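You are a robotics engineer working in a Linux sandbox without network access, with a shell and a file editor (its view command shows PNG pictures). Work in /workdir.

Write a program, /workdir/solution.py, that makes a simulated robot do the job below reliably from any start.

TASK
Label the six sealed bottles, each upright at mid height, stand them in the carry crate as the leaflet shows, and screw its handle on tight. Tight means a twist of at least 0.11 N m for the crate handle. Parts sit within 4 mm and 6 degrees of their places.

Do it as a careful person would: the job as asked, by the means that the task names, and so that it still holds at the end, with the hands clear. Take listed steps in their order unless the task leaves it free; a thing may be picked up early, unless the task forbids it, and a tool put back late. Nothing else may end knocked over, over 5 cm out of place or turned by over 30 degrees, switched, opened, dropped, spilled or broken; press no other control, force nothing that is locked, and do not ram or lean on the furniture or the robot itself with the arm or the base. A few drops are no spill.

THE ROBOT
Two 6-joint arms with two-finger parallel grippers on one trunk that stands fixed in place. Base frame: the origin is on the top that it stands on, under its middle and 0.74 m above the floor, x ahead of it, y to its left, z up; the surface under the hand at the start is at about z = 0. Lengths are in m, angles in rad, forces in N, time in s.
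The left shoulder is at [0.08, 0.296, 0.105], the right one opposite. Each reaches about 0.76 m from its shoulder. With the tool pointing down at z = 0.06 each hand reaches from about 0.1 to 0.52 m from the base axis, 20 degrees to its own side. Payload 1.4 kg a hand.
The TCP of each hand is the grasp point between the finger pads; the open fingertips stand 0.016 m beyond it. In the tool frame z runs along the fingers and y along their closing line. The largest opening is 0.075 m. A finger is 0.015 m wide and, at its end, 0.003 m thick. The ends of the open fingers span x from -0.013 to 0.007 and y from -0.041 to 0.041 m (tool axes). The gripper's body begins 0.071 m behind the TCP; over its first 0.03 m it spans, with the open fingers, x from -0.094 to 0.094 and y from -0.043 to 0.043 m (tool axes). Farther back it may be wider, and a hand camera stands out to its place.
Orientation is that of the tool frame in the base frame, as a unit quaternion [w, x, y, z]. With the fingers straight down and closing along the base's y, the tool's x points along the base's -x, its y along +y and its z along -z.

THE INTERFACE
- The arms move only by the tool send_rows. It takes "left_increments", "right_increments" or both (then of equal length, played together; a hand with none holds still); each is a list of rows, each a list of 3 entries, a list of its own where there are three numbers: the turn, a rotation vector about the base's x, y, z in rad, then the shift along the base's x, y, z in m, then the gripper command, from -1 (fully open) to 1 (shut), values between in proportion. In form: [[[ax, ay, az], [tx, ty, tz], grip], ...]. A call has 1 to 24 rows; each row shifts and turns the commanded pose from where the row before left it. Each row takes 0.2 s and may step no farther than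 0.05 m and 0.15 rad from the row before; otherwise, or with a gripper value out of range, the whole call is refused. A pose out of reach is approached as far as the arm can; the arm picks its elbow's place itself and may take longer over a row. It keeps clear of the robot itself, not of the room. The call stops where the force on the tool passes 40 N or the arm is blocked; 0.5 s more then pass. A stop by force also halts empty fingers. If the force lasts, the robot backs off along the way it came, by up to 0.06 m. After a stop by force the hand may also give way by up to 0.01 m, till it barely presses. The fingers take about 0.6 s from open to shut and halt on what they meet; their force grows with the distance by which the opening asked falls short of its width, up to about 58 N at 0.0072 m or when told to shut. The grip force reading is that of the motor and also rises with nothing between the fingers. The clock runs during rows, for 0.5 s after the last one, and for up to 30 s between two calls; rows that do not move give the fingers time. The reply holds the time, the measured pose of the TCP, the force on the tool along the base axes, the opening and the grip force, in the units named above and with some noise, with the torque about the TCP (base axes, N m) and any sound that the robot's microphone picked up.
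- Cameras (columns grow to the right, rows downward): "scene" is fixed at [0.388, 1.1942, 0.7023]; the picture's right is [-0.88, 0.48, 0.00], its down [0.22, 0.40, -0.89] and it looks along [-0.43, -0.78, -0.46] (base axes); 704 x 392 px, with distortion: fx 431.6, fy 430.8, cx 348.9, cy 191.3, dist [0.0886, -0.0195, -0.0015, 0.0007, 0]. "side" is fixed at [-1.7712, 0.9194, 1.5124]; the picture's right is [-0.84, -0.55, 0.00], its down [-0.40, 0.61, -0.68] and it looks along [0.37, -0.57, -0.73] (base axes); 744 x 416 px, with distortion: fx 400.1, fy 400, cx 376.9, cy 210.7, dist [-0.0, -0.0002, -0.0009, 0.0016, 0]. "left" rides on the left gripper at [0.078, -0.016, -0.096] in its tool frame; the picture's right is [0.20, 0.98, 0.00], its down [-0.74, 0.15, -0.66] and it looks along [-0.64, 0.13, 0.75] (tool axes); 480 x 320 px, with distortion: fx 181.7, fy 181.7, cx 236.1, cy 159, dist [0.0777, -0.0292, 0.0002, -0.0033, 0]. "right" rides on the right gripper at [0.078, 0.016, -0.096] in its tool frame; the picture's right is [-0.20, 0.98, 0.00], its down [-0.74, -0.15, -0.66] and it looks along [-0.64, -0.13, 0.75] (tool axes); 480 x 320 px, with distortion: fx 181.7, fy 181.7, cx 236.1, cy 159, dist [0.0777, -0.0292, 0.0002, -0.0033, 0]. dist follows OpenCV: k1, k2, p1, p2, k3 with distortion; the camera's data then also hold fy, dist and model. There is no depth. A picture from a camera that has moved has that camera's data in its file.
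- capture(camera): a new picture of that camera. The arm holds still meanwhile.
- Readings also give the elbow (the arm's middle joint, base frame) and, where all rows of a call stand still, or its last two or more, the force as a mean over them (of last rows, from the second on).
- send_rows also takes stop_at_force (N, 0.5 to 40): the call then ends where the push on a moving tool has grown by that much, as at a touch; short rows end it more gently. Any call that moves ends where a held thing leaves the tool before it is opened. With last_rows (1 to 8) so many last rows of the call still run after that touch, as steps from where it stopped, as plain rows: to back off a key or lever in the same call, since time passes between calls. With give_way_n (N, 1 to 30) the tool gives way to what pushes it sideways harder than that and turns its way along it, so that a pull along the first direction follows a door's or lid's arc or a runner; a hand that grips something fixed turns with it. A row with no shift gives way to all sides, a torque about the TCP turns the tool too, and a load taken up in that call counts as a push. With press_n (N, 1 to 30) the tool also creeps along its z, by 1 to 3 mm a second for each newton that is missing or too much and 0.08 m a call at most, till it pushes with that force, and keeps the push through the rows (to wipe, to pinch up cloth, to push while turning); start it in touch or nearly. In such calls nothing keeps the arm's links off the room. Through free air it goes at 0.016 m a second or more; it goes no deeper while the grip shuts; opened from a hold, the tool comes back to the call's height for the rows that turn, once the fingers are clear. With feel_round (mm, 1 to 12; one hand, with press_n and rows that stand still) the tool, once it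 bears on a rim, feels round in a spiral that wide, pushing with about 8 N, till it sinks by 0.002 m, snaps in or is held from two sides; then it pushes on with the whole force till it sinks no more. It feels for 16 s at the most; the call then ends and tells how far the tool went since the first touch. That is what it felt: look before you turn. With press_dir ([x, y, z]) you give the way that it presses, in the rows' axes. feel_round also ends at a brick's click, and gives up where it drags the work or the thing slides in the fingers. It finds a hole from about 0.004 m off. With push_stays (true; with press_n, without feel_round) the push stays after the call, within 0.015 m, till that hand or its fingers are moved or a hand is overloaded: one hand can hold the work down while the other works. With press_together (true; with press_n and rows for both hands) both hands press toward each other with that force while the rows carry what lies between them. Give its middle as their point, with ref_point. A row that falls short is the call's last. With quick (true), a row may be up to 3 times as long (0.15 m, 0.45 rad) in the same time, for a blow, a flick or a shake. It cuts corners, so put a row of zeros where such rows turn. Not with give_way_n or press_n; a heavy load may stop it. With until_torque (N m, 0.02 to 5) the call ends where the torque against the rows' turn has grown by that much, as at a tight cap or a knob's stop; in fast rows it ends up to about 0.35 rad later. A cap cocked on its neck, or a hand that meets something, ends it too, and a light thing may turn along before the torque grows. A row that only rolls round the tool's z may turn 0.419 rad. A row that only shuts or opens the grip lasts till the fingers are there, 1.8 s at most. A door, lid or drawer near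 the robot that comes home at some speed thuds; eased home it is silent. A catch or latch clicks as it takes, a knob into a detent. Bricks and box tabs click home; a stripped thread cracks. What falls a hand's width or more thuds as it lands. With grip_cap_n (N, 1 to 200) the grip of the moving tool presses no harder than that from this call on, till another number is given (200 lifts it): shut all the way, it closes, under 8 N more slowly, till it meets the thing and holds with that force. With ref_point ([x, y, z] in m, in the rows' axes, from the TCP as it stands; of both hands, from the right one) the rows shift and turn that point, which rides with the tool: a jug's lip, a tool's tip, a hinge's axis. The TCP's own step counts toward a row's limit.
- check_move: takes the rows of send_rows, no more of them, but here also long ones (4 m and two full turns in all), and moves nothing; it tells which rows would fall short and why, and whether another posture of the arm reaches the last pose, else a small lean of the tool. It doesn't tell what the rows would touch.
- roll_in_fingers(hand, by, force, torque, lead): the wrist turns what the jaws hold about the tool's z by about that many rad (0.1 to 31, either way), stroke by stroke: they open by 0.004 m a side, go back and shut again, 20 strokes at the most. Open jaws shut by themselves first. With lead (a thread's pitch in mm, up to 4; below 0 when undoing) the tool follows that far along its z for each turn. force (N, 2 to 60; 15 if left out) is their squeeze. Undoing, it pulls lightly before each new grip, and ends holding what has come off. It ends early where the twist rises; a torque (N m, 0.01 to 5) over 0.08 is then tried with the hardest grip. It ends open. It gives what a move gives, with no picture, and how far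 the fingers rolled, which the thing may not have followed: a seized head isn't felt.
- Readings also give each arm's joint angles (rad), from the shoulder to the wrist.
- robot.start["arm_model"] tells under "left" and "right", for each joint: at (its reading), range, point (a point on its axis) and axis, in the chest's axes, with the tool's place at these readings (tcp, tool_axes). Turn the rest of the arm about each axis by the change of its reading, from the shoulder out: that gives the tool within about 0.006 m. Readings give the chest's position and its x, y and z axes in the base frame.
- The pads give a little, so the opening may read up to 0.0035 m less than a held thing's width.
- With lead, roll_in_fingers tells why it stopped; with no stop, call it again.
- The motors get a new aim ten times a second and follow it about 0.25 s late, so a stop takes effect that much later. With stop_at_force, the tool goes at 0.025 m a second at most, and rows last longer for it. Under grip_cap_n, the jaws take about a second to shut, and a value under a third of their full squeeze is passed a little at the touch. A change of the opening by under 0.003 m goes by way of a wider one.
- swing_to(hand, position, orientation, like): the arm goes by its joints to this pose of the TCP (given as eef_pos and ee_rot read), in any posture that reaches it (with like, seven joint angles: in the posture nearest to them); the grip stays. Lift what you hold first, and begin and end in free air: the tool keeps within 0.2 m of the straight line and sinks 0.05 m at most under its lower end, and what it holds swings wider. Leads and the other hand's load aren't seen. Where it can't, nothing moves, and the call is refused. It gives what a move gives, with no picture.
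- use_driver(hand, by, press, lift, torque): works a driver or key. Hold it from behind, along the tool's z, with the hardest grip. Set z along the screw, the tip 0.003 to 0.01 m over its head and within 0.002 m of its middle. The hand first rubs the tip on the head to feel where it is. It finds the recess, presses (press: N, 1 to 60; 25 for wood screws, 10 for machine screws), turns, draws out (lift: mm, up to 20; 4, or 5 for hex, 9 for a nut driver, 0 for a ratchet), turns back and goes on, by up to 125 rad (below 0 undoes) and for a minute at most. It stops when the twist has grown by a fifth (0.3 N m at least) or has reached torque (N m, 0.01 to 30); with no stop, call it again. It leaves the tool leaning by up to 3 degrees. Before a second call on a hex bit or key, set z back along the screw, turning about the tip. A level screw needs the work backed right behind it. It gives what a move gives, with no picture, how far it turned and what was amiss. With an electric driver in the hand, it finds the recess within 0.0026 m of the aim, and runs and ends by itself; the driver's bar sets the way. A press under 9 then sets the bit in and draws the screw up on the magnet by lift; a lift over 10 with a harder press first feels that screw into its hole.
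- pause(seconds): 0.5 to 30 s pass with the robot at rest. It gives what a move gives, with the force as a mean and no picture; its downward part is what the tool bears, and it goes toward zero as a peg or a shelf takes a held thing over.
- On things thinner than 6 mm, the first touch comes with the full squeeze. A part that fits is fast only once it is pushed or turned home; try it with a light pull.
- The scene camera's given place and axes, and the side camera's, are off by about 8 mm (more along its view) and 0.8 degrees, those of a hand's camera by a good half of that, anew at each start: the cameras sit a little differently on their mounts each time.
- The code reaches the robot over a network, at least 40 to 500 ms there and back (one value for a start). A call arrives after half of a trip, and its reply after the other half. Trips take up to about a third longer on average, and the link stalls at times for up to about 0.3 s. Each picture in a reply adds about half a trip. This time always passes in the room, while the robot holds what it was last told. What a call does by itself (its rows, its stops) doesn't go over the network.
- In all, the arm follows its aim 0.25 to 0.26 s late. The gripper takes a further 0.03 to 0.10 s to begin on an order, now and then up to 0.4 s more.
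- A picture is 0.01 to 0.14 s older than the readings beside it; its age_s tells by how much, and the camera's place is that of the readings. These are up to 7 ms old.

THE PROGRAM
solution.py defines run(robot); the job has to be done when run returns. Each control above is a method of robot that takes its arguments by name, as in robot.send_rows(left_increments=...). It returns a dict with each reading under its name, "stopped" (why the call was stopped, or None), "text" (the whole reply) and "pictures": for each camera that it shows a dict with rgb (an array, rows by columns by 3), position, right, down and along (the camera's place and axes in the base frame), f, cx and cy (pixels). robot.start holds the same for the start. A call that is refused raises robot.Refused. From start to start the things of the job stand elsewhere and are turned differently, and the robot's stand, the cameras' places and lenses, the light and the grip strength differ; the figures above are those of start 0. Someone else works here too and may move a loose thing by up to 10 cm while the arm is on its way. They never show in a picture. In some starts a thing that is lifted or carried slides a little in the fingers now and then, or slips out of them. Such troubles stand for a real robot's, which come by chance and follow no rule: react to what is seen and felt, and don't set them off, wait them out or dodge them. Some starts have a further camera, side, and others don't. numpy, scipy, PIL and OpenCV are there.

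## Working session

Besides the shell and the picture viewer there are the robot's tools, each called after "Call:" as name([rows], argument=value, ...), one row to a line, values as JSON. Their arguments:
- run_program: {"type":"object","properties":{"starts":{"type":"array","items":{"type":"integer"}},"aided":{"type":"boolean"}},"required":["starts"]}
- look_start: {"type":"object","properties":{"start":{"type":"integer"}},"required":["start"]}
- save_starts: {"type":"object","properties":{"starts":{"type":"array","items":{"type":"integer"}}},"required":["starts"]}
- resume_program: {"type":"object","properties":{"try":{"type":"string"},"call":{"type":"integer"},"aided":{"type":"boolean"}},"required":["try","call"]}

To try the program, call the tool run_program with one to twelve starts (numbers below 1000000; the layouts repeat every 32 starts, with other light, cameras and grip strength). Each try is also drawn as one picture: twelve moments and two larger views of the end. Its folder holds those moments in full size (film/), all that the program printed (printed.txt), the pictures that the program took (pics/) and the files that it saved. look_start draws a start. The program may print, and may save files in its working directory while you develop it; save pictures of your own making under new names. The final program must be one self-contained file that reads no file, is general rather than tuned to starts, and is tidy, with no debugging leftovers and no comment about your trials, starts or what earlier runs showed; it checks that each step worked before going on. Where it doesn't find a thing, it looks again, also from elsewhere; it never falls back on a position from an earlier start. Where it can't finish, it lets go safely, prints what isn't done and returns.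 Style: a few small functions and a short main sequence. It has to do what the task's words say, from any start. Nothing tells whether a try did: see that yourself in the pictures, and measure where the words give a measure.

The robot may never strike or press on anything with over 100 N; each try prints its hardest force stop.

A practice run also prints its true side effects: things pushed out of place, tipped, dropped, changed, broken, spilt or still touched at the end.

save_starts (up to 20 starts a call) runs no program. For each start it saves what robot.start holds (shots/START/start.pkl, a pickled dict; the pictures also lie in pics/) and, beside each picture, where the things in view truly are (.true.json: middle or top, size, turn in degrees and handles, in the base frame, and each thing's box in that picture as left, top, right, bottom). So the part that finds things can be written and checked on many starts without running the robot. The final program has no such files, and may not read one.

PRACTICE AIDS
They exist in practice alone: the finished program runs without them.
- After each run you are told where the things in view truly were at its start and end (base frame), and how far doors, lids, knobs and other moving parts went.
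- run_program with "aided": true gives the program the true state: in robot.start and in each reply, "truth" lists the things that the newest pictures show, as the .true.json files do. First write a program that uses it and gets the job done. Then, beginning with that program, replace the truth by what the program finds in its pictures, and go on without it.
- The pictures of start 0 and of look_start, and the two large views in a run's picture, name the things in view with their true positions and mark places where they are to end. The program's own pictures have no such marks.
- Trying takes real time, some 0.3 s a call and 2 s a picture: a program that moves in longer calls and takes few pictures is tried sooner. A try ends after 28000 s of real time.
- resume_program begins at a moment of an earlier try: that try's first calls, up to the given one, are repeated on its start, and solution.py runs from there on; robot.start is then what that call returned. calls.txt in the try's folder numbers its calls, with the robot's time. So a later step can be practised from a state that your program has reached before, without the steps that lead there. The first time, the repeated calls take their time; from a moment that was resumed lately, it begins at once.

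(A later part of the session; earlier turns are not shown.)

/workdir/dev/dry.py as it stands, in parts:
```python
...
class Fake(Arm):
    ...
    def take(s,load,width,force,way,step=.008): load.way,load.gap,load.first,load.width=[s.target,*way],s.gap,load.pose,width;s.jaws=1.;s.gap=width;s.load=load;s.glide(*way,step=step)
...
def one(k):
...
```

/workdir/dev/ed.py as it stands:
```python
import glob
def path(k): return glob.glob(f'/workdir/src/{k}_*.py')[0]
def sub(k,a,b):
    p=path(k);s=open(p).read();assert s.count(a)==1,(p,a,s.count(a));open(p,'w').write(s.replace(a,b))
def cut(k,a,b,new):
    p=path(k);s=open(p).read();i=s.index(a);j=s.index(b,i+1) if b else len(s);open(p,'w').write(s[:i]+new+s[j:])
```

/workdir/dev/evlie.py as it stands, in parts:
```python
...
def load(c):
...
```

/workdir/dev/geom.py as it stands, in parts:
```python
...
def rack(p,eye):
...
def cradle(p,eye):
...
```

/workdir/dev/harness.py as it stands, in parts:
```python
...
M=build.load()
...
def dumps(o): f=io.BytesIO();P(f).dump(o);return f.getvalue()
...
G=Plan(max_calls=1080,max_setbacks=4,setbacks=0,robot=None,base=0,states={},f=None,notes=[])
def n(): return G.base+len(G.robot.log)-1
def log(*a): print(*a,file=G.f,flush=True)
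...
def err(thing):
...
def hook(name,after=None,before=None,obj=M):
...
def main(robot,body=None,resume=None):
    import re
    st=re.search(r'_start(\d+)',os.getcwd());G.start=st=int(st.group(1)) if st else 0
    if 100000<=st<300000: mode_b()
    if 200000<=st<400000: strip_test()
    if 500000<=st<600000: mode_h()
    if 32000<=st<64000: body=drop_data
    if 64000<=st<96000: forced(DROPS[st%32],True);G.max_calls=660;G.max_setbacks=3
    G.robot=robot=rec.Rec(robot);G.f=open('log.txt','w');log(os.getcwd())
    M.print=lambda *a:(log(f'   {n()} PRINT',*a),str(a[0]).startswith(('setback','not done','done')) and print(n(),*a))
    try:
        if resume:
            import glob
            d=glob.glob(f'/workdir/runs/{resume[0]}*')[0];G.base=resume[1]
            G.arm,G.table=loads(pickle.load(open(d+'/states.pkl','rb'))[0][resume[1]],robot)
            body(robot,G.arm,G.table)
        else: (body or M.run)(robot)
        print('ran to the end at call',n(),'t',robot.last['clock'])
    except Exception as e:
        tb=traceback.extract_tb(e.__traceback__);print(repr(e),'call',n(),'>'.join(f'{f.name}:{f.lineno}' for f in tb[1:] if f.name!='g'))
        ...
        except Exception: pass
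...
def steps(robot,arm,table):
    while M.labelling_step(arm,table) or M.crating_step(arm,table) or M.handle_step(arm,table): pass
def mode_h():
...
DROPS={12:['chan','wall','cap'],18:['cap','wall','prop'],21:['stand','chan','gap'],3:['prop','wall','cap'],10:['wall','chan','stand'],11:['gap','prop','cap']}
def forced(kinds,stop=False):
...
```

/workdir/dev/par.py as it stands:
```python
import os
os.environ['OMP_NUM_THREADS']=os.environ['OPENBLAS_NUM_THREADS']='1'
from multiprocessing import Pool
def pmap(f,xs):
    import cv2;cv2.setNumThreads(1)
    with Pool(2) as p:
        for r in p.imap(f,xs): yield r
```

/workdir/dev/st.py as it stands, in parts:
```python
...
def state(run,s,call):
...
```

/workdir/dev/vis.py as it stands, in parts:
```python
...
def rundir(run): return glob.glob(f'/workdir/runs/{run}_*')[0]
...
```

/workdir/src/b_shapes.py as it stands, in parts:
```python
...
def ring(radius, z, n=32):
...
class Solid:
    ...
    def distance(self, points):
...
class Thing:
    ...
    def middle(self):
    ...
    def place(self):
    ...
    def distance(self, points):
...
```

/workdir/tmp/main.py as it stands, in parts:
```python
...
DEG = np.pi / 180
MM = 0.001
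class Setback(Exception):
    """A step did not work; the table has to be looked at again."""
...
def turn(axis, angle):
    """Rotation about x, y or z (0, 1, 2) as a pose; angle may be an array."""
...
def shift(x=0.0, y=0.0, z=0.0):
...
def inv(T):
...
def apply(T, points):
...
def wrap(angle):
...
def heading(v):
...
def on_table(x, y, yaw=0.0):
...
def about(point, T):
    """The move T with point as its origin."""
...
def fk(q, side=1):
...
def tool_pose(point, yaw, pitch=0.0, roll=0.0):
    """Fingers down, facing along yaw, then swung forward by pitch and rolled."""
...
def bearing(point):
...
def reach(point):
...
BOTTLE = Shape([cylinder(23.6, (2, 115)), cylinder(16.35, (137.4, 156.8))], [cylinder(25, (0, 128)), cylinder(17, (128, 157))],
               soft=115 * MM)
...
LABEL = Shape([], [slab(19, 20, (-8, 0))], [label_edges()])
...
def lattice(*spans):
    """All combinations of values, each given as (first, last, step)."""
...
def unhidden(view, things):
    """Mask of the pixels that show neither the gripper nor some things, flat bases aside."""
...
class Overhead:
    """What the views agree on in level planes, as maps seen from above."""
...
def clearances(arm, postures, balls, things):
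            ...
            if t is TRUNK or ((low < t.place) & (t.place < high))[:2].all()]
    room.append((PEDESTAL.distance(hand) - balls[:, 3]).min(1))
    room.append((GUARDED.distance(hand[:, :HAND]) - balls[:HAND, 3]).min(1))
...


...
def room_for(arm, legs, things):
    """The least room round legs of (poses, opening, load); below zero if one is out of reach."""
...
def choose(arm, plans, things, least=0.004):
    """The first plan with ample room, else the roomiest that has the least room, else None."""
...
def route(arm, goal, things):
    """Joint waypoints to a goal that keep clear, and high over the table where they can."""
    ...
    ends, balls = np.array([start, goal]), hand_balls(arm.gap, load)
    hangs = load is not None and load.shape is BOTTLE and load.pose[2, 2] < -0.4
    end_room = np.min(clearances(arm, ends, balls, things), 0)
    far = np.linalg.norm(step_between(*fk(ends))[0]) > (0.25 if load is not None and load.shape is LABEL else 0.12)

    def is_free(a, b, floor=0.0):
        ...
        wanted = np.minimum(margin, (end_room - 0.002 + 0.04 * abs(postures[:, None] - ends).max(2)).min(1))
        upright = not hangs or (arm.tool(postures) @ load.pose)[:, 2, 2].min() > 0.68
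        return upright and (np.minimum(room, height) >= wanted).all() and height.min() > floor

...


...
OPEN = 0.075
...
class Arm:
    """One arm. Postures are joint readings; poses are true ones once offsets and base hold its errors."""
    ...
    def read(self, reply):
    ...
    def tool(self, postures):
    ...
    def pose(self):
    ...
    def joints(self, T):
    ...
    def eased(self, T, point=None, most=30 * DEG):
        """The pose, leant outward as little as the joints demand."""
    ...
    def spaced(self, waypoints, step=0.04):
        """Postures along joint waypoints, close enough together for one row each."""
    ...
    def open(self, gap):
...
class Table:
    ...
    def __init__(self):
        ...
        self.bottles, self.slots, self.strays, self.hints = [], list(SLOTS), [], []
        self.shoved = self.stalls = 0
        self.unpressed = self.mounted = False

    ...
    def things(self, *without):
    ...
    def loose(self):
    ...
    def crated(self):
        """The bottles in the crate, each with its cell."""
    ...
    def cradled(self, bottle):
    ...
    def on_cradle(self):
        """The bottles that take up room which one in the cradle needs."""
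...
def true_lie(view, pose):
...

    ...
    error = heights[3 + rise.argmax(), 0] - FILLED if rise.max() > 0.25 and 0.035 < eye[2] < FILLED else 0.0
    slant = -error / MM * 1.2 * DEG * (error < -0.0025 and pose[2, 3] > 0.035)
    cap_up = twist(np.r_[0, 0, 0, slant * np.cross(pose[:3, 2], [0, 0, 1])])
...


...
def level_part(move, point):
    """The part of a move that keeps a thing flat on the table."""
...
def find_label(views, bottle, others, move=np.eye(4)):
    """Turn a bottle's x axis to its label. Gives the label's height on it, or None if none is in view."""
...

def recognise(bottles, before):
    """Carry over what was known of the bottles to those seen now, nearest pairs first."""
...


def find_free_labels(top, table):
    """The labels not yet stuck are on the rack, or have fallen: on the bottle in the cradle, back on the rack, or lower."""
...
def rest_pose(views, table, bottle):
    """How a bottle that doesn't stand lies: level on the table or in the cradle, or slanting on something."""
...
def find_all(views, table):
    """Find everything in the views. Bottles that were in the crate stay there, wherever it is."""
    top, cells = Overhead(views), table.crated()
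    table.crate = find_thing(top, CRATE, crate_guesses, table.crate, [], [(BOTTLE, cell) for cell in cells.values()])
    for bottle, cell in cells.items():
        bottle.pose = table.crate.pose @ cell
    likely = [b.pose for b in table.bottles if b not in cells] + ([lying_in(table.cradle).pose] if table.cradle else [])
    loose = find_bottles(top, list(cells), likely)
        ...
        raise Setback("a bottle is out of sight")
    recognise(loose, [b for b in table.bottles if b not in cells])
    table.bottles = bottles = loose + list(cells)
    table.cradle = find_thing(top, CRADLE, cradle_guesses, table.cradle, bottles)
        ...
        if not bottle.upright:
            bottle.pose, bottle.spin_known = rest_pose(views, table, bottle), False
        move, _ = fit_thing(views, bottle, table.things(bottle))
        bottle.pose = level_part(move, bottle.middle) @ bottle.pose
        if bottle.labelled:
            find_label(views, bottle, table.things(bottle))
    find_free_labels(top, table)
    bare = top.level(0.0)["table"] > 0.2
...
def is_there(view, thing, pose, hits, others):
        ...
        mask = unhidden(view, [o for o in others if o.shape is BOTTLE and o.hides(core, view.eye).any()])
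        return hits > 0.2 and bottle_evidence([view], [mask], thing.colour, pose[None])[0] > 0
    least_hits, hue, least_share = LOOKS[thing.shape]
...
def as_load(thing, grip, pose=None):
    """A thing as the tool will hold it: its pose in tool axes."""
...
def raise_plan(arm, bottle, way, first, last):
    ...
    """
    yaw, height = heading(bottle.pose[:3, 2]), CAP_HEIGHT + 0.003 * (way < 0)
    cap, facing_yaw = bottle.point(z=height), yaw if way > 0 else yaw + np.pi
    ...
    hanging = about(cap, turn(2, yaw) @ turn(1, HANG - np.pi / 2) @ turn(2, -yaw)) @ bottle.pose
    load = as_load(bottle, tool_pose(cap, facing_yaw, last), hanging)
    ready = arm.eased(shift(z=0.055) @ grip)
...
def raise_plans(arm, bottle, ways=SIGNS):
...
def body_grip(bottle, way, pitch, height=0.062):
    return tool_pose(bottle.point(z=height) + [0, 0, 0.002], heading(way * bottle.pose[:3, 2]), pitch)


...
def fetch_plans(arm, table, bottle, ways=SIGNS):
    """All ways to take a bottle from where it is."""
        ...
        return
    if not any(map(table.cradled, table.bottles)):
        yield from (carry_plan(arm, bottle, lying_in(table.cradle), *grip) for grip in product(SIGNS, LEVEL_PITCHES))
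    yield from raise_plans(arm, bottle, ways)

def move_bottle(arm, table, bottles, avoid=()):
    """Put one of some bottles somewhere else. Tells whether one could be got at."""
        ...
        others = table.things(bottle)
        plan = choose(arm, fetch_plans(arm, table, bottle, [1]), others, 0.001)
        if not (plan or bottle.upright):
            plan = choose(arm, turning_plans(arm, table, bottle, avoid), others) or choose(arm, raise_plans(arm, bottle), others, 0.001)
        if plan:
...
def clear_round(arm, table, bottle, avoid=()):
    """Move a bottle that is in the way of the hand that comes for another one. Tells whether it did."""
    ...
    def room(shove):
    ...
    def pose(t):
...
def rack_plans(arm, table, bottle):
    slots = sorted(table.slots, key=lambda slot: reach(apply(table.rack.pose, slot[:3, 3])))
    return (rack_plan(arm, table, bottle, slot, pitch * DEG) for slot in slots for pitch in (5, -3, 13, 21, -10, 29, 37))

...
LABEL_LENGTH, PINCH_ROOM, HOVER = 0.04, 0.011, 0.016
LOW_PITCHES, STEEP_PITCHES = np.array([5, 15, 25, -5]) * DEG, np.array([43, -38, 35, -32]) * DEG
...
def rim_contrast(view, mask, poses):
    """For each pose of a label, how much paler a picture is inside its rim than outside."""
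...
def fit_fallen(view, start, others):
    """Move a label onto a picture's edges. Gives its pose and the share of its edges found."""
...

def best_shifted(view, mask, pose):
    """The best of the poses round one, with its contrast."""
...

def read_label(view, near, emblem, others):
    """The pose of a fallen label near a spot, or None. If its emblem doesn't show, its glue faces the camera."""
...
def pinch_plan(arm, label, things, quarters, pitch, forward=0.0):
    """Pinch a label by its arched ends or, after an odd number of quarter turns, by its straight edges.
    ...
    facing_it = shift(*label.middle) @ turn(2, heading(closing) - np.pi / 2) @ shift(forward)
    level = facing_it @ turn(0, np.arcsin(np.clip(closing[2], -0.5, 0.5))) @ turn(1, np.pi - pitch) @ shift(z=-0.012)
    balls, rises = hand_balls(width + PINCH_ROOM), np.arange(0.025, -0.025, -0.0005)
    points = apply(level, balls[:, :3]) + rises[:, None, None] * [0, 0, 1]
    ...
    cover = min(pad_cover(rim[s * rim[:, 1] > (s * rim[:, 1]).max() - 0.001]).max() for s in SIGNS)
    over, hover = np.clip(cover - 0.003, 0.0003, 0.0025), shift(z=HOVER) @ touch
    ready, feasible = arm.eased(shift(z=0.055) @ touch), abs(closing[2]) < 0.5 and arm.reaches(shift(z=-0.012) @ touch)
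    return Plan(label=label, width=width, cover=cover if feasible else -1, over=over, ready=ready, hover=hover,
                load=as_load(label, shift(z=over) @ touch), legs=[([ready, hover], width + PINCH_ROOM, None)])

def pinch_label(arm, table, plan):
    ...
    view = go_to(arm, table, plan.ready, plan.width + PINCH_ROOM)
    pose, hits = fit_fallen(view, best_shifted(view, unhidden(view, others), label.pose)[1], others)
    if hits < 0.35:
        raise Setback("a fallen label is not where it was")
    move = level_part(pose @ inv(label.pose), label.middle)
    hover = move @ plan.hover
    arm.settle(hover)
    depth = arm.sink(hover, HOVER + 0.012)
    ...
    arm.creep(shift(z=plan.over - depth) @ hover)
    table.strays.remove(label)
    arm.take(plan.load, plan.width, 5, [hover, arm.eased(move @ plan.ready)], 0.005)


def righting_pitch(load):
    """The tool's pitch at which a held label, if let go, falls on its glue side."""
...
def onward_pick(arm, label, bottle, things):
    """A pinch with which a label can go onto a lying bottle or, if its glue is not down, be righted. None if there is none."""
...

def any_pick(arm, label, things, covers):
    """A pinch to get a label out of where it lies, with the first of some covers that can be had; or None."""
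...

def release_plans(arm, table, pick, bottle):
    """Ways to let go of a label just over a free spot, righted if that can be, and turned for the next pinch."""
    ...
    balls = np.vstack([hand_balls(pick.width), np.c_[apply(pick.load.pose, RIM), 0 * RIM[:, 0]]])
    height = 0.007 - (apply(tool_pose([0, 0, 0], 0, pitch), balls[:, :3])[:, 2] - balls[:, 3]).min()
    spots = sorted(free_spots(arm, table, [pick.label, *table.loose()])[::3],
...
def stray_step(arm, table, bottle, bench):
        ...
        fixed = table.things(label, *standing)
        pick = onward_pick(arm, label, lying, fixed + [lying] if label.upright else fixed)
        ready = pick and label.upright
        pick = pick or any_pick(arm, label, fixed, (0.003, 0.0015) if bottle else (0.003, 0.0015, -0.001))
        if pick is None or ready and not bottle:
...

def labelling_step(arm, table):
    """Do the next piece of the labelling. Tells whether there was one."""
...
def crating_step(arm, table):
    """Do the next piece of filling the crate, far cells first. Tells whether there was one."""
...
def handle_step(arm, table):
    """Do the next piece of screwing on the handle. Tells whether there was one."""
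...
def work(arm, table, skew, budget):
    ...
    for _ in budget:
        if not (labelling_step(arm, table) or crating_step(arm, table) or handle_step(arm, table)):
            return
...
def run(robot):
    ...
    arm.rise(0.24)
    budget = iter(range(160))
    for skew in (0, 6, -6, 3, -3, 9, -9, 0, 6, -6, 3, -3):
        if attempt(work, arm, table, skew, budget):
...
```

```bash
cd /workdir/dev; cat > /tmp/e1.py <<'E'
from ed import *
# raise from any slant
cut('g','''    yaw, height = heading(bottle.pose[:3, 2]), CAP_HEIGHT + 0.003 * (way < 0)''','''    load = as_load(bottle, tool_pose(cap, facing_yaw, last), hanging)''','''    yaw, tilt, height = heading(bottle.pose[:3, 2]), np.arccos(bottle.pose[2, 2]), CAP_HEIGHT + 0.003 * (way < 0)
    cap, facing_yaw = bottle.point(z=height), yaw if way > 0 else yaw + np.pi
    first -= way * max(0, tilt - np.pi / 2) / 2
    grip = tool_pose([*cap[:2], max(cap[2] + 0.001, 0.025)], facing_yaw, first)
    arc = [apply(shift(*bottle.place) @ turn(2, yaw) @ turn(1, angle), [0, 0, height])
           for angle in np.interp(np.arange(1, 7), [0, 4.4], [tilt, min(tilt, 38 * DEG)])]
    lift = 0.04 if abs(bottle.pose[2, 2]) < 0.1 else max(0.04, 0.215 - arc[-1][2])
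    path = [arm.eased(tool_pose(point + [0, 0, up], facing_yaw, pitch))
            for point, up, pitch in zip(arc, (0.005,) * 4 + (lift / 2, lift), np.linspace(first, last, 6))]
    hanging = about(cap, turn(2, yaw) @ turn(1, HANG - tilt) @ turn(2, -yaw)) @ bottle.pose
''')
sub('g','''    return tool_pose(bottle.point(z=height) + [0, 0, 0.002], heading(way * bottle.pose[:3, 2]), pitch)
''','''    forward = way * bottle.pose[:3, 2]
    return tool_pose(bottle.point(z=height) + [0, 0, 0.002], heading(forward), pitch + np.arcsin(forward[2]))
''')
sub('g','''    if not any(map(table.cradled, table.bottles)):
''','''    if all(b is bottle for b in table.on_cradle()):
''')
sub('g','''def move_bottle(arm, table, bottles, avoid=()):''','''def move_bottle(arm, table, bottles, avoid=(), least=0.001):''')
sub('g','''fetch_plans(arm, table, bottle, [1]), others, 0.001)''','''fetch_plans(arm, table, bottle, [1]), others, least)''')
sub('g','''or choose(arm, raise_plans(arm, bottle), others, 0.001)''','''or choose(arm, raise_plans(arm, bottle), others, least)''')
sub('j','''def labelling_step(arm, table):''','''def tidying_step(arm, table):
    """Take away a bottle that has fallen onto something, the uppermost first. Tells whether there was one."""
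    fallen = [b for b in table.loose() if not table.cradled(b) and (b in table.on_cradle() or not b.upright and b.middle[2] > 0.026)]
    fallen.sort(key=lambda b: -b.middle[2])
    bench = table.bench or []
    if fallen and not (move_bottle(arm, table, fallen, bench) or any(clear_round(arm, table, b, bench) for b in fallen)
                       or move_bottle(arm, table, fallen, bench, -0.006)):
        raise Setback("a fallen bottle cannot be got at")
    return bool(fallen)


def labelling_step(arm, table):''')
sub('m','''        if not (labelling_step(arm, table) or crating_step(arm, table) or handle_step(arm, table)):''','''        if not any(step(arm, table) for step in (tidying_step, labelling_step, crating_step, handle_step)):''')
sub('f','''(error < -0.0025 and pose[2, 3] > 0.035)''','''(error < -0.0025 and 0.035 < pose[2, 3] < 0.05 and abs(pose[2, 2]) < 0.1)''')
sub('f','''        return hits > 0.2 and bottle_evidence''','''        return hits > (0.2 if thing.upright else 0.27) and bottle_evidence''')
# route
sub('e','''    hangs = load is not None and load.shape is BOTTLE and load.pose[2, 2] < -0.4
''','''    hangs = load is not None and load.shape is BOTTLE and load.pose[2, 2] < -0.4
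    steepest = hangs and min(0.68, (arm.tool(ends) @ load.pose)[:, 2, 2].min() - 0.03)
''')
sub('e','''[:, 2, 2].min() > 0.68''','''[:, 2, 2].min() > steepest''')
sub('e','''    room.append((PEDESTAL.distance(hand)''','''    room.append((centres[2][..., 2] - ARM_BALLS[2][:, 3]).min(1) - 0.012)
    room.append((PEDESTAL.distance(hand)''')
sub('h','''    slots = sorted(table.slots, key=lambda slot: reach(apply(table.rack.pose, slot[:3, 3])))
''','''    """The labels nearest to the bottle go first, so that none is carried over another."""
    slots = sorted(table.slots, key=lambda slot: np.linalg.norm(apply(table.rack.pose, slot[:3, 3]) - bottle.middle))
''')
E
PYTHONPATH=. python /tmp/e1.py; cat dry.py; cat dry2.py
```

```text
from par import *
from dv import *
import sys,traceback
LAY=pickle.load(open('../tmp/layouts.pkl','rb'))
def mktable(k):
    s,T=LAY[k];t=Table();t.crate=Thing(CRATE,tpose(named(T,'carry crate')[0]))
    c=named(T,'bottle cradle');t.cradle=Thing(CRADLE,tpose(c[0]))
    lb=named(T,'sticky label');t.rack=Thing(RACK,tpose(dict(centre=np.mean([l['centre'] for l in lb],0),yaw=lb[0]['yaw'])))
    t.handle=Thing(HANDLE,tpose(named(T,'crate handle')[0])@shift(z=.01));t.stand=Thing(STAND,on_table(*t.handle.place[:2]))
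    rng=np.random.default_rng(k);cols=list(rng.permutation(['amber']*3+['green']*3))
    for b,c in zip(named(T,'sealed bottle'),cols):
        if b['centre'][2]>.05: P=on_table(*b['centre'][:2])
        else: P=shift(*b['centre'])@turn(2,(b['yaw']+CAPDIR.get((k,round(b['centre'][0],2)),90))*DEG)@turn(1,np.pi/2)@shift(z=-.0785)
        t.bottles.append(Thing(BOTTLE,P,c))
    lf=[t.crate.place[0]+.21,t.crate.place[1]];ymax=max(b.middle[1] for b in t.bottles)+.04
    X,Y=GRID[...,0],GRID[...,1];bare=(X>-.04)&(X<.56)&(Y<max(ymax,.45))&(Y>t.rack.place[1]-.06)&~((X>lf[0]-.097)&(abs(Y-lf[1])<.21))
    t.bare=cv2.distanceTransform(bare.astype(np.uint8),cv2.DIST_L2,5)*CELL
    return t
CAPDIR={(31,.23):-90,(19,.25):-90}
class Fake(Arm):
    def __init__(s,table):
        s.side=1;s.offsets=np.zeros(6);s.base=np.eye(4);s.mount=MOUNT;s.load=None;s.q=s.aim=ik(tool_pose(polar(0,.28,.34),0,42*DEG));s.gap=.075;s.jaws=-1;s.rows=0;s.table=table;s.moment=s.force=0;s.looks=0
    def play(s,postures,**o):
        P=np.array(postures)
        if joint_room(P).min()<.005: raise Setback('out of reach %s'%np.round(P[joint_room(P).argmin()],2))
        T=fk(np.vstack([s.aim,P]))
        for m,w in map(step_between,T,T[1:]): assert np.linalg.norm(m)<.05 and np.linalg.norm(w)<.15,'row too long'
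        s.q=s.aim=P[-1];s.rows+=len(P)
        if s.jaws<1: s.gap=(1-s.jaws)*OPEN/2
    def take(s,load,width,force,way,step=.008): load.way,load.gap,load.first,load.width=[s.target,*way],s.gap,load.pose,width;s.jaws=1.;s.gap=width;s.load=load;s.glide(*way,step=step)
    def look(s): s.looks+=1
M.locate=lambda *a,**k:np.eye(4)
M.check_load=lambda *a:np.eye(4);M.check_handle=lambda *a:True
Fake.grip_force=0;M.find_bar=lambda *a:None
def fsink(arm,hover,depth):
    arm.play([arm.joints(shift(z=-t*depth)@hover) for t in (.3,.6,1)]);return .016 if sys._getframe(1).f_code.co_name=='pinch_label' else {.024:.0145,.028:.012,.033:.025,.017:.0155,.013:-.001}[depth]
Fake.sink=fsink
M.emblems=lambda *a:[1];M.fit_fallen=lambda v,l:(l.pose,1)
def rl(view,near,emblem):
    r=STRAY['rng'];STRAY['n']+=1;return fallen(near,r.uniform(-3,3),STRAY['n']>1 or os.environ['STRAY']=='down')
M.read_label=rl;STRAY={}
tb0=M.turn_bar
def ftb(arm,entry,angle):
    r=tb0(arm,entry,angle);arm.turned=getattr(arm,'turned',0)+angle-20*DEG;return arm.turned>6*np.pi
M.turn_bar=ftb
def fl(views,bottle,others,move=None):
    if not bottle.upright: bottle.pose=bottle.pose@turn(2,np.arctan2(bottle.pose[2,1],bottle.pose[2,0]))
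    bottle.spin_known=True;return .075
M.find_label=fl
M.print=lambda *a:None
def one(k):
    t0=time.time();log=[]
    try:
        t=mktable(k);arm=Fake(t)
        for nm,c in(('pick_up','p'),('raise_up','r'),('lay_in_cradle','L'),('set_label','S'),('inspect_hint','i'),('shift_label','s'),('stand_down','d'),('put_in_crate','C'),('carry_level','K'),('mount_handle','H'),('tighten','t'),('pivot_handle','g')):
            f=ORIG.setdefault(nm,getattr(M,nm))
            setattr(M,nm,(lambda f,c:lambda *a,**kw:(log.append(c),f(*a,**kw))[1])(f,c))
        n=0
        if os.environ.get('H'):
            t.slots=[]
            for b,c in zip(t.bottles,CELLS): b.pose=t.crate.pose@c;b.labelled=True
        if OFF: arm.offsets=np.random.default_rng(k+100*OFF).uniform(-1,1,6)*[.5,.5,2.5,2.5,3,4]*DEG;arm.base=base_error(arm.offsets)
        while M.labelling_step(arm,t) or (not os.environ.get('P1') and (M.crating_step(arm,t) or hasattr(M,'handle_step') and M.handle_step(arm,t))):
            n+=1
            if os.environ.get('STRAY') and not STRAY.get(k) and len(t.slots)==int(os.environ.get('LEFT',5)) and any(t.cradled(b) and not b.labelled for b in t.bottles) and not t.unpressed:
                STRAY.update({k:1,'rng':np.random.default_rng(k),'n':0});t.slots.pop();t.strays=[fallen(t.cradle.point(.012,-.075) if t.cradle.place[0]>.22 else t.cradle.point(.125,-.02),0)]
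            if os.environ.get('STRAY') and STRAY.get(k) and not t.strays and t.unpressed: break
            if n>(30 if os.environ.get('STRAY') else 75): raise Setback('loop')
        r='ok'
    except Exception as e:
        tb=traceback.extract_tb(e.__traceback__);r=repr(e)+' @'+'>'.join(f.name for f in tb[1:] if f.name!='<lambda>')
        if not isinstance(e,Setback): r+=':%d'%tb[-1].lineno
    return '%2d shoved %.0f %s %s %.0fs'%(k,1000*t.shoved,''.join(log).replace('pLSrd','*').replace('pC','C').replace('pd'*5,'#').replace('g'*10,'G'),r,time.time()-t0)
ORIG={};OFF=int(os.environ.get('OFF',0))
if __name__=='__main__':
    for l in pmap(one,[int(a) for a in sys.argv[1:]] or sorted(LAY)): print(l,flush=True)
"""dry runs of the recovery of a fallen label"""
import dry
from dry import *
W={}
M.unhidden=lambda *a:None;M.best_shifted=lambda v,m,p:(1,p);M.fit_fallen=lambda v,p,o:(p,1)
def rl(view,near,emblem,others):
    P=W['pose']
    if P is None or np.linalg.norm((P[:3,3]-near)[:2])>.04: return None
    return P@turn(2,np.pi*W['rng'].integers(2)) if P[2,2]<.7 else P
M.read_label=rl
pl=M.pinch_label
def pinch(arm,table,plan): pl(arm,table,plan);W['pose']=None;W['held']=plan;W['log'].append('P(%.0f %.1f r%.0f)'%(grip_pitch(inv(plan.hover))/DEG if 0 else np.arccos(-plan.hover[2,2])/DEG,1000*plan.cover,1000*plan.room))
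M.pinch_label=pinch
op=Fake.open
def fopen(arm,gap):
    if W.get('held') and arm.load is W['held'].load:
        P=arm.pose@arm.load.pose;W['held']=None
        if P[2,3]>.06 and P[2,2]>.9: W['done']=True
        else:
            W['pose']=M.fallen(P[:3,3]*[1,1,0],heading(P[:3,1])-np.pi/2+(np.pi*W['rng'].integers(2) if abs(P[2,2])<.95 else 0),turn(1,0 if P[2,2]>.3 else np.pi));W['log'].append('o(%.0f z%.0f)'%(np.arccos(np.clip(P[2,2],-1,1))/DEG,1000*P[2,3]))
    op(arm,gap)
Fake.open=fopen
for nm,c in(('raise_up','r'),('lay_in_cradle','L'),('take_label','T'),('inspect_hint','i'),('stand_down','d'),('carry_level','K')):
    setattr(M,nm,(lambda f,c:lambda *a,**kw:(W['log'].append(c),f(*a,**kw))[1])(getattr(M,nm),c))
def make(t,kind,rng):
    A=M.ATTITUDES;c,r=t.cradle,t.rack;s=np.sign((c.place-r.place)@r.pose[:3,1]);ry=heading(r.pose[:3,0])
    if kind=='chan': return M.fallen(r.point(0,s*rng.uniform(0,.06),.012),ry+rng.uniform(-.15,.15),A[5])
    if kind=='prop':
        up=rng.integers(2);R=turn(2,ry)@turn(0,-s*20*DEG)@turn(2,rng.uniform(-.4,.4)+np.pi/2*rng.integers(4))@turn(1,np.pi*up)
        return M.fallen(r.point(rng.uniform(-.04,.04),s*.099,0),0,R)
    for k in range(300):
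        P=M.fallen(c.point(rng.uniform(.09,.13+k*1e-4),rng.uniform(-.05,.05)*(1+k/100),0),rng.uniform(-3,3),{'up':A[5],'down':A[0],'stand':A[10]}[kind])
        if min(x.distance(apply(P,M.RIM)).min() for x in t.things())>.001: return P
def one(job):
    k,kind,left=job;t0=time.time();W.clear();W.update(log=[],rng=np.random.default_rng(k+SEED),pose=None,done=False)
    try:
        t=mktable(k);arm=Fake(t)
        while not(len(t.slots)==left+1 and any(t.cradled(b) and not b.labelled for b in t.bottles) and not t.unpressed): M.labelling_step(arm,t)
        t.slots.sort(key=lambda s:reach((t.rack.pose@s)[:3,3]));t.slots.pop(0);W['pose']=make(t,kind,W['rng']);t.hints=[W['pose'][:3,3]*[1,1,0]+.004];W['log'].clear();t0=time.time()
        arm.q=arm.aim=ik(tool_pose(polar(-60*DEG,.27,.3),-60*DEG,40*DEG))
        for n in range(60):
            M.labelling_step(arm,t)
            if W['done']: break
        r='ok' if W['done'] else 'LOOP'
    except Exception as e:
        tb=traceback.extract_tb(e.__traceback__);r=repr(e)+' @'+'>'.join(f.name for f in tb[1:] if f.name!='<lambda>')
        if not isinstance(e,Setback): r+=':%d'%tb[-1].lineno
    return '%2d %-5s %d %s %s %.0fs'%(k,kind,left,''.join(W['log'])[:150],r,time.time()-t0)
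SEED=int(os.environ.get('SEED',0))
if __name__=='__main__':
    K=['chan','prop','up','down','stand']
    jobs=[(int(a.split(',')[0]),a.split(',')[1],int(a.split(',')[2])) for a in sys.argv[1:]] or [(k,K[(i+SEED)%5],[5,3,0][(i+SEED//5)%3]) for i,k in enumerate(sorted(LAY))]
    for l in pmap(one,jobs): print(l,flush=True)
```

```bash
cd /workdir/dev; cat > /tmp/q7.py <<'E'
from st import *
import main as M
np.set_printoptions(precision=1)
for s,c0,cap,c1 in (('64012',435,438,445),('64012',491,494,501),('64018',331,334,340),('64021',174,176,183),('64003',372,420,428)):
    d=rundir(47,s);st=pickle.load(open(d+'/states.pkl','rb'))[0];k=max(k for k in st if k<=c1)
    arm,table,r,L=state(47,s,c1-1);T=L[c1-1][2]['truth'];print(s,k,'tool',1000*arm.pose[:3,3],'closing',arm.pose[:3,1].round(2).tolist(),'z',arm.pose[:3,2].round(2).tolist())
    tips=[apply(arm.pose,[0,sg*arm.gap/2,.016]) for sg in (1,-1)];print('  tips',[1000*t for t in tips])
    lab=min(table.strays,key=lambda l:np.linalg.norm(l.middle-arm.pose[:3,3]))
    for kk in (c1-8,c1-1,c1+1):
        t=min([t for t in L[kk][2]['truth'] if 'label' in t['name']],key=lambda t:np.linalg.norm(t['centre']-lab.middle));print('  label true',kk,t['centre'],t['tilt'],t['yaw'],t.get('foot_top_z'))
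    print('  believed',1000*lab.middle,np.arccos(lab.pose[2,2])/DEG,'x',lab.pose[:3,0].round(2).tolist(),'y',lab.pose[:3,1].round(2).tolist())
    print('  cradle',1000*table.cradle.place,heading(table.cradle.pose[:3,0])/DEG,[(t['centre'],t['yaw']) for t in T if 'cradle' in t['name']])
    print('  slots',[(1000*(table.rack.pose@q)[:2,3]).round().tolist() for q in table.slots],[t['centre'][:2] for t in T if 'label' in t['name'] and t['centre'][2]>.04])
    print('  tips in rack',[1000*apply(inv(table.rack.pose),t) for t in tips],'cradle',[1000*apply(inv(table.cradle.pose),t) for t in tips])
    fixed=table.things(lab,*[b for b in table.loose() if not table.cradled(b)])
    P=[(round(1000*p.cover,1),round(1000*room_for(arm,p.legs,fixed)),w[0],round(w[1]/DEG),round(1000*w[2])) for w in product(range(4),LOW_PITCHES,(0,.007,-.007,.013,-.013)) for p in [pinch_plan(arm,lab,fixed,*w)] if p.cover>0]
    print('  ',sorted([p for p in P if p[1]>0],reverse=True)[:10])
E
PYTHONPATH=$PYTHONPATH:. python /tmp/q7.py 2>&1 | tail -60
```

```text
64012 435 tool [299.4 111.2  33.5] closing [-0.87, 0.34, 0.36] z [-0.36, 0.05, -0.93]
  tips [array([272.8, 120.1,  27.2]), array([314.4, 103.9,  10.1])]
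  label true 437 [0.294, 0.102, 0.005] 161 -22.0 [-0.005, 0.015]
  label true 444 [0.294, 0.102, 0.005] 161 -22.0 [-0.005, 0.015]
  label true 446 [0.294, 0.102, 0.005] 161 -22.0 [-0.005, 0.015]
  believed [293.8  99.6   5.6] 158.66768383234583 x [0.88, -0.31, -0.36] y [-0.34, -0.94, -0.01]
  cradle [254.1 193.7   0. ] -89.63314176969567 [([0.253, 0.193, 0.018], -91.0)]
  slots [[314.0, -14.0], [301.0, -68.0], [237.0, -53.0]] [[0.09, 0.092], [0.236, -0.052], [0.31, 0.378], [0.313, -0.013], [0.3, -0.067]]
  tips in rack [array([  36.8, -121.9,   27.2]), array([  -7.3, -115.5,   10.1])] cradle [array([73.7, 18.2, 27.2]), array([90.1, 59.6, 10.1])]
   [(np.float64(1.6), 8, 1, -5, 13), (np.float64(1.5), 2, 1, -5, 7), (np.float64(0.8), 3, 1, 15, 7)]
64012 491 tool [299.2 111.2  32.3] closing [-0.87, 0.35, 0.34] z [-0.35, 0.05, -0.94]
  tips [array([272.8, 120.4,  25.5]), array([314.4, 103.6,   9.2])]
  label true 493 [0.294, 0.102, 0.005] 161 -22.0 [-0.005, 0.015]
  label true 500 [0.294, 0.102, 0.005] 161 -22.0 [-0.005, 0.015]
  label true 502 [0.324, 0.111, 0.004] 180 45.0 [0.0, 0.008]
  believed [296.3 101.4   5.6] 159.83314396231836 x [0.87, -0.35, -0.34] y [-0.37, -0.93, 0.02]
  cradle [254.  191.7   0. ] -89.81030886333738 [([0.253, 0.193, 0.018], -91.0)]
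  slots [[316.0, -15.0], [304.0, -69.0], [240.0, -55.0]] [[0.09, 0.092], [0.236, -0.052], [0.31, 0.378], [0.313, -0.013], [0.3, -0.067]]
  tips in rack [array([  38.6, -123.2,   25.5]), array([  -5.7, -115.7,    9.2])] cradle [array([71.4, 18.6, 25.5]), array([88.3, 60.2,  9.2])]
   [(np.float64(1.1), 7, 3, 5, -13), (np.float64(1.0), 4, 1, 15, 7), (np.float64(0.9), 1, 1, 15, 13), (np.float64(0.8), 1, 3, 15, -7), (np.float64(0.6), 6, 1, -5, 13)]
64018 331 tool [283.1  48.7  30.6] closing [-0.86, 0.39, 0.32] z [-0.32, 0.05, -0.94]
  tips [array([257.2,  58.9,  23.1]), array([298.6,  40.1,   7.9])]
  label true 332 [0.29, 0.057, 0.005] 163 -24.0 [-0.004, 0.014]
  label true 339 [0.29, 0.057, 0.005] 162 -24.0 [-0.004, 0.014]
  label true 341 [0.295, 0.055, 0.004] 180 -22.0 [0.0, 0.008]
  believed [287.7  57.2   5.2] 161.0484485059423 x [0.87, -0.37, -0.32] y [-0.39, -0.92, 0.0]
  cradle [252.  295.6   0. ] -90.64389227695257 []
  slots [[271.0, 125.0], [226.0, 25.0], [166.0, 52.0]] [[0.169, 0.052], [0.274, 0.126], [0.23, 0.025]]
  tips in rack [array([-47.5,  11.4,  23.1]), array([-92.9,  11.5,   7.9])] cradle [array([236.6,   7.8,  23.1]), array([254.9,  49.4,   7.9])]
   [(np.float64(5.1), 5, 2, 5, -7), (np.float64(5.0), 5, 2, -5, -7), (np.float64(2.5), 23, 2, -5, 13), (np.float64(1.8), 12, 3, -5, 0), (np.float64(1.8), 8, 3, -5, 7), (np.float64(1.8), 2, 1, -5, 0), (np.float64(1.7), 12, 3, -5, -7), (np.float64(1.7), 12, 3, -5, -13), (np.float64(1.7), 12, 1, -5, -13), (np.float64(1.7), 10, 2, 15, 0)]
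64021 174 tool [245.7  67.4  37.6] closing [0.06, 0.99, -0.09] z [0.26, -0.1, -0.96]
  tips [array([251.3,  91.1,  20. ]), array([248.4,  40.6,  24.4])]
  label true 175 [0.258, 0.066, 0.016] 180 -2.0 [0.012, 0.02]
  label true 182 [0.258, 0.066, 0.016] 180 -2.0 [0.012, 0.02]
  label true 184 [0.257, 0.052, 0.016] 169 2.0 [0.009, 0.024]
  believed [261.4  65.8  18.2] 165.02849888084822 x [-0.96, 0.11, 0.25] y [0.09, 0.99, -0.08]
  cradle [255.4 246.7   0. ] -90.67131195086601 [([0.253, 0.245, 0.018], -90.0)]
  slots [[298.0, 67.0], [298.0, 12.0], [297.0, -43.0], [232.0, 12.0], [231.0, -43.0]] [[0.231, 0.013], [0.231, -0.042], [0.298, 0.068], [0.297, 0.013], [0.297, -0.042]]
  tips in rack [array([ 14.4, -79. ,  20. ]), array([ 16.6, -28.4,  24.4])] cradle [array([155.6,  -2.2,  20. ]), array([206.2,  -4.5,  24.4])]
   [(np.float64(6.2), 3, 0, 5, -13), (np.float64(5.7), 4, 0, -5, -13), (np.float64(2.5), 5, 0, 15, -13), (np.float64(2.5), 4, 0, 15, -7), (np.float64(2.4), 4, 0, 5, -7), (np.float64(2.3), 4, 0, -5, -7), (np.float64(0.5), 5, 0, 5, 0), (np.float64(0.3), 5, 0, 25, -7), (np.float64(0.3), 4, 0, 15, 0)]
64003 416 tool [303.1 262.4  23.6] closing [-0.28, 0.96, -0.02] z [-0.07, -0.04, -1.0]
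  tips [array([294.9, 286.1,   7.2]), array([309.1, 237.4,   8. ])]
  label true 420 [0.295, 0.258, 0.005] 166 17.0 [-0.003, 0.013]
  label true 427 [0.295, 0.258, 0.005] 166 17.0 [-0.003, 0.013]
  label true 429 [0.298, 0.251, 0.007] 151 17.0 [-0.005, 0.019]
  believed [292.7 260.5   5. ] 164.18233393916103 x [-0.93, -0.26, 0.27] y [-0.27, 0.96, -0.01]
  cradle [251.8 398.5   0. ] -90.71068310123152 [([0.251, 0.394, 0.018], -90.0)]
  slots [[268.0, 192.0], [284.0, 139.0], [221.0, 120.0]] [[0.197, 0.426], [0.224, 0.117], [0.27, 0.189], [0.287, 0.137]]
  tips in rack [array([-86.8, -82. ,   7.2]), array([-86. , -31.3,   8. ])] cradle [array([111.9,  44.5,   7.2]), array([160.4,  59.3,   8. ])]
   [(np.float64(4.7), 6, 0, -5, -7), (np.float64(4.1), 7, 0, 5, -7), (np.float64(3.9), 7, 0, 15, -7), (np.float64(3.5), 17, 0, -5, 13), (np.float64(2.7), 12, 3, -5, -13), (np.float64(2.6), 13, 3, -5, -7), (np.float64(2.5), 13, 3, -5, 13), (np.float64(2.5), 13, 3, -5, 7), (np.float64(2.5), 13, 1, -5, -7), (np.float64(2.5), 9, 1, -5, 0)]
```

```bash
cd /workdir/dev; cat > /tmp/e1.py <<'E'
from ed import *
cut('i','def best_shifted','def read_label','''def best_shifted(view, mask, pose, rises=(0, 0, 1)):
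    """The best of the poses round one, with its contrast."""
    moves = MM * lattice((-12, 12, 2), (-12, 12, 2), rises)
    poses = np.tile(pose, (len(moves), 1, 1))
    poses[:, :3, 3] += moves
    contrast = rim_contrast(view, mask, poses)
    return contrast.max(), poses[contrast.argmax()]


''')
sub('i','''    level = facing_it @ turn(0, np.arcsin(np.clip(closing[2], -0.5, 0.5))) @ turn(1, np.pi - pitch) @ shift(z=-0.012)
''','''    roll = np.sign(closing[2]) * np.interp(abs(closing[2]), [0.08, 0.35, 0.5], [0, 0.35, 0.52])
    level = facing_it @ turn(0, roll) @ turn(1, np.pi - pitch) @ shift(z=-0.012)
''')
sub('i','np.clip(cover - 0.003, 0.0003, 0.0025)','np.clip(cover - 0.004, 0, 0.002)')
sub('i','''load=as_load(label, shift(z=over) @ touch), legs=[([ready, hover], width + PINCH_ROOM, None)])''',
'''load=as_load(label, shift(z=over) @ touch), legs=[([ready, hover, shift(z=0.005) @ touch], width + PINCH_ROOM, None)])''')
sub('i','''    pose, hits = fit_fallen(view, best_shifted(view, unhidden(view, others), label.pose)[1], others)
''','''    pose, hits = fit_fallen(view, best_shifted(view, unhidden(view, others), label.pose, (0, 12, 3))[1], others)
''')
sub('i','''    move = level_part(pose @ inv(label.pose), label.middle)
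    hover = move @ plan.hover
''','''    rise = np.clip(apply(pose, LABEL.middle)[2] - label.middle[2], 0, 0.008)
    move = shift(z=rise) @ level_part(pose @ inv(label.pose), label.middle)
    hover = move @ plan.hover
''')
sub('i','''    table.strays.remove(label)
    arm.take(plan.load, plan.width, 5, [hover, arm.eased(move @ plan.ready)], 0.005)
''','''    table.strays.remove(label)
    table.misses += 1
    arm.take(plan.load, plan.width, 5, [hover, arm.eased(move @ plan.ready)], 0.005)
    table.misses = 0
''')
cut('i','def any_pick','def release_plans','''def any_pick(arm, label, things, least, misses):
    """A pinch to get a label out of where it lies: that with the most cover or, after misses, others in turn. Or None."""
    picks = (pinch_plan(arm, label, things, *way) for way in product(range(4), LOW_PITCHES, np.array([0, 7, -7, 12, -12]) * MM))
    picks = sorted((pick for pick in picks if pick.cover > least), key=lambda pick: -pick.cover)
    best = list(islice((pick for pick in picks if room_for(arm, pick.legs, things) > 0.002), 10))
    return best[3 * misses % len(best)] if best else None


''')
sub('i','''        pick = onward_pick(arm, label, lying, fixed + [lying] if label.upright else fixed)
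''','''        pick = table.misses % 2 == 0 and onward_pick(arm, label, lying, fixed + [lying] if label.upright else fixed)
''')
sub('i','any_pick(arm, label, fixed, (0.003, 0.0015) if bottle else (0.003, 0.0015, -0.001))','any_pick(arm, label, fixed, 0.003 if bottle else -0.001, table.misses)')
sub('i','height = 0.007 - (apply','height = 0.01 - (apply')
sub('f','self.shoved = self.stalls = 0','self.shoved = self.stalls = self.misses = 0')
cut('f','def recognise','def find_free_labels','''def recognise(views, table, bottles, before):
    """Carry over what was known of the bottles to those seen now: first where they stayed, then by labels in view, then by distance."""
    for new in bottles:
        if any(old.labelled and old.colour == new.colour for old in before):
            find_label(views, new, table.things(new))

    def cost(pair):
        distance = np.linalg.norm(pair[0].middle - pair[1].middle)
        return distance - 2 * (distance < 0.015) - (pair[0].spin_known and pair[1].labelled)

    pairs = sorted(((new, old) for new, old in product(bottles, before) if new.colour == old.colour), key=cost)
    while pairs:
        new, old = pairs[0]
        if old.spin_known and not new.spin_known and cost(pairs[0]) < -1.5 and new.upright and old.upright:
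            new.pose, new.spin_known = on_table(*new.place[:2], heading(old.pose[:3, 0])), True
        new.labelled, new.spin_known = old.labelled, new.spin_known and old.labelled
        pairs = [pair for pair in pairs if pair[0] is not new and pair[1] is not old]


''')
sub('f','''    top, cells = Overhead(views), table.crated()
''','''    top, cells, before = Overhead(views), table.crated(), table.loose()
''')
sub('f','''[b.pose for b in table.bottles if b not in cells] + (''','''[b.pose for b in before] + (''')
sub('f','''    recognise(loose, [b for b in table.bottles if b not in cells])
''','')
sub('f','''            bottle.pose, bottle.spin_known = rest_pose(views, table, bottle), False
''','''            bottle.pose = rest_pose(views, table, bottle)
''')
sub('f','''        if bottle.labelled:
            find_label(views, bottle, table.things(bottle))
    find_free_labels''','''    recognise(views, table, loose, before)
    find_free_labels''')
sub('m','''    budget = iter(range(160))
    for skew in (0, 6, -6, 3, -3, 9, -9, 0, 6, -6, 3, -3):''','''    budget = iter(range(240))
    for skew in 3 * (0, 6, -6, 3, -3, 9, -9):''')
E
PYTHONPATH=. python /tmp/e1.py; cat >> harness.py <<'E'
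def natural_drops(kind,most=9):
    """let go of a carried thing some rows into its way"""
    rng=np.random.default_rng(G.start);count=[0];tv=Arm.travel;home=[];skip=[0]
    def drop(arm,T,things,top):
        P=arm.spaced(route(arm,arm.joints(T),things));k=int(rng.integers(1,max(2,min(top,len(P)-1))));P=P[:k+2];poses=fk(np.vstack([arm.aim,P]));j=1-2*(arm.gap+.008)/OPEN
        rows=[[w.tolist(),m.tolist(),1. if i<k else j] for i,(m,w) in enumerate(map(step_between,poses,poses[1:]))]
        r=arm.robot.send_rows(left_increments=rows[:24]);arm.read(r);arm.aim=arm.q;arm.jaws=j;arm.load=None
        count[0]+=1;G.setbacks-=1;log('FORCED row',k,'at',1000*poses[k][:3,3]);raise Setback('forced drop')
    def travel(arm,T,things):
        who=[f.name for f in traceback.extract_stack()]
        if arm.load is not None and arm.load.shape is kind and count[0]<most and 'let_go' not in who:
            if kind is LABEL and 'set_label' in who:
                if getattr(arm.load,'fresh',0): home[:]=[arm.target]
                else: tv(arm,home[0],things)
                drop(arm,T,things,12)
            if kind is BOTTLE and 'tidying_step' not in who:
                skip[0]-=1
                if skip[0]<0: skip[0]=int(rng.integers(1,4));drop(arm,T,things,20 if rng.random()<.4 else 9)
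        return tv(arm,T,things)
    Arm.travel=travel
    if kind is LABEL:
        tl=M.take_label
        def take_label(arm,table,plan): tl(arm,table,plan);arm.load.fresh=1
        M.take_label=take_label
    else:
        def take_label(arm,table,plan): table.slots=[s for s in table.slots if s is not plan.slot];next(b for b in table.bottles if table.cradled(b)).labelled=True
        def fl(views,bottle,*a,**k): bottle.spin_known=True;return .075
        M.take_label,M.set_label,M.find_label=take_label,lambda *a:None,fl
        sv=M.survey
        def survey(arm,table,*a):
            first=not table.bottles;sv(arm,table,*a)
            if first:
                for b in sorted(table.bottles,key=lambda b:reach(b.middle))[2:]: b.labelled=b.spin_known=True;table.slots.pop()
            log('   BOTTLES',[err(b)+' t%.0f'%(np.arccos(b.pose[2,2])/DEG) for b in table.bottles if not b.upright],[(t['centre'],t['tilt']) for t in G.robot.truth or [] if t['name']=='sealed bottle' and t['tilt']>4])
        M.survey=survey
hook('tidying_step',before=lambda arm,table:G.states.__setitem__(n(),dumps((arm,table))))
E
python - <<'E'
s=open('harness.py').read()
s=s.replace("    if 64000<=st<96000: forced(DROPS[st%32],True);G.max_calls=660;G.max_setbacks=3\n","    if 64000<=st<100000: natural_drops(LABEL if st<96000 else BOTTLE);G.max_calls=560;G.max_setbacks=5\n")
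s=s.replace("while M.labelling_step(arm,table) or","while M.tidying_step(arm,table) or M.labelling_step(arm,table) or")
open('harness.py','w').write(s)
s=open('dry.py').read()
s=s.replace("while M.labelling_step(arm,t) or (not","while M.tidying_step(arm,t) or M.labelling_step(arm,t) or (not")
s=s.replace("        if OFF: arm","""        if FALL: topple(t,np.random.default_rng(k+100*FALL),log)
        if OFF: arm""")
s=s.replace("            if n>(30","            if FALL and all(b.upright or t.cradled(b) for b in t.bottles if b is t.fell): break\n            if n>(30")
s=s.replace("ORIG={};","""def topple(t,rng,log):
    b=t.fell=min(t.bottles,key=lambda b:reach(b.middle));on=[t.cradle,t.cradle,t.crate,t.rack][rng.integers(4)];b.labelled=True;t.slots.pop()
    local=np.vstack([ring(r,z,12)[:,:3] for r,z in [(.025,z) for z in np.arange(0,.126,.0125)]+[(.016,.14),(.016,.157)]])
    for _ in range(500):
        tilt=rng.uniform(50,120)*DEG;P=on_table(*(on.place[:2]+rng.uniform(-.07,.07,2)),rng.uniform(-3.14,3.14))@turn(1,tilt)@shift(z=-.0785)
        for z in np.arange(.02,.08,.002):
            pts=apply(shift(z=z)@P,local)
            if pts[:,2].min()>0 and min(o.distance(pts).min() for o in t.things(b))>0: break
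        else: continue
        if z>.03 and pts[:,2].min()<.008: break
    b.pose=shift(z=z)@P;log.append(' on %s tilt %.0f z %.0f r %.2f dir %.0f '%(['cradle','crate','rack'][[t.cradle,t.crate,t.rack].index(on)],tilt/DEG,1000*z,reach(b.middle),wrap(heading(b.pose[:3,2])-bearing(b.middle))/DEG))
FALL=int(os.environ.get('FALL',0))
ORIG={};""")
open('dry.py','w').write(s)
s=open('dry2.py').read()
s=s.replace("M.best_shifted=lambda v,m,p:(1,p)","M.best_shifted=lambda v,m,p,r:(1,p)")
open('dry2.py','w').write(s)
E
time FALL=1 python dry.py
```

```text
 0 shoved 0  on rack tilt 72 z 50 r 0.52 dir 22 pdK ok 2s
 2 shoved 0  on cradle tilt 67 z 54 r 0.16 dir 73 rd ok 0s
 3 shoved 0  on crate tilt 57 z 68 r 0.28 dir 43 rd ok 6s
 4 shoved 0  on crate tilt 55 z 72 r 0.39 dir 102 rd ok 5s
 5 shoved 0  on cradle tilt 69 z 52 r 0.20 dir 16 rd ok 0s
 6 shoved 0  on crate tilt 58 z 64 r 0.34 dir 42 rd ok 2s
 7 shoved 0  on cradle tilt 55 z 70 r 0.19 dir -139 rd ok 0s
 8 shoved 0  on cradle tilt 59 z 66 r 0.28 dir -35 rd ok 0s
 9 shoved 0  on crate tilt 50 z 76 r 0.34 dir 6 rd ok 5s
10 shoved 0  on crate tilt 103 z 78 r 0.40 dir 159 K ok 7s
11 shoved 0  on cradle tilt 114 z 48 r 0.12 dir -71 rd ok 0s
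12 shoved 0  on cradle tilt 109 z 44 r 0.29 dir -116 K ok 0s
13 shoved 0  on cradle tilt 61 z 62 r 0.17 dir 42 K ok 0s
14 shoved 0  on cradle tilt 60 z 62 r 0.22 dir 5 K ok 0s
15 shoved 0  on crate tilt 53 z 68 r 0.24 dir -66 rd ok 2s
16 shoved 0  on cradle tilt 116 z 50 r 0.19 dir -152 K ok 0s
17 shoved 0  on cradle tilt 112 z 46 r 0.26 dir 72 K ok 0s
18 shoved 0  on cradle tilt 51 z 76 r 0.16 dir 162 K ok 0s
19 shoved 0  on cradle tilt 52 z 70 r 0.27 dir 77 K ok 0s
20 shoved 0  on cradle tilt 54 z 68 r 0.20 dir -8 rd ok 0s
21 shoved 0  on cradle tilt 68 z 54 r 0.24 dir 96 K ok 0s
22 shoved 0  on rack tilt 63 z 58 r 0.23 dir 64 K ok 1s
23 shoved 0  on cradle tilt 54 z 74 r 0.32 dir -46 K ok 0s
24 shoved 0  on rack tilt 115 z 52 r 0.25 dir 154 K ok 0s
25 shoved 0  on cradle tilt 56 z 66 r 0.15 dir -64 K ok 0s
26 shoved 0  on cradle tilt 69 z 56 r 0.21 dir 91 rd ok 0s
27 shoved 0  on crate tilt 50 z 76 r 0.33 dir 43 rd ok 1s
28 shoved 0  on crate tilt 64 z 58 r 0.42 dir -98 rd ok 1s
29 shoved 0  on crate tilt 62 z 78 r 0.40 dir 48 rd ok 8s
30 shoved 0  on crate tilt 87 z 78 r 0.30 dir 41 K ok 8s
31 shoved 0  on cradle tilt 52 z 72 r 0.13 dir 150  Setback('a fallen bottle cannot be got at') @tidying_step 6s
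real	0m32.415s
user	0m56.960s
sys	0m0.111s
```

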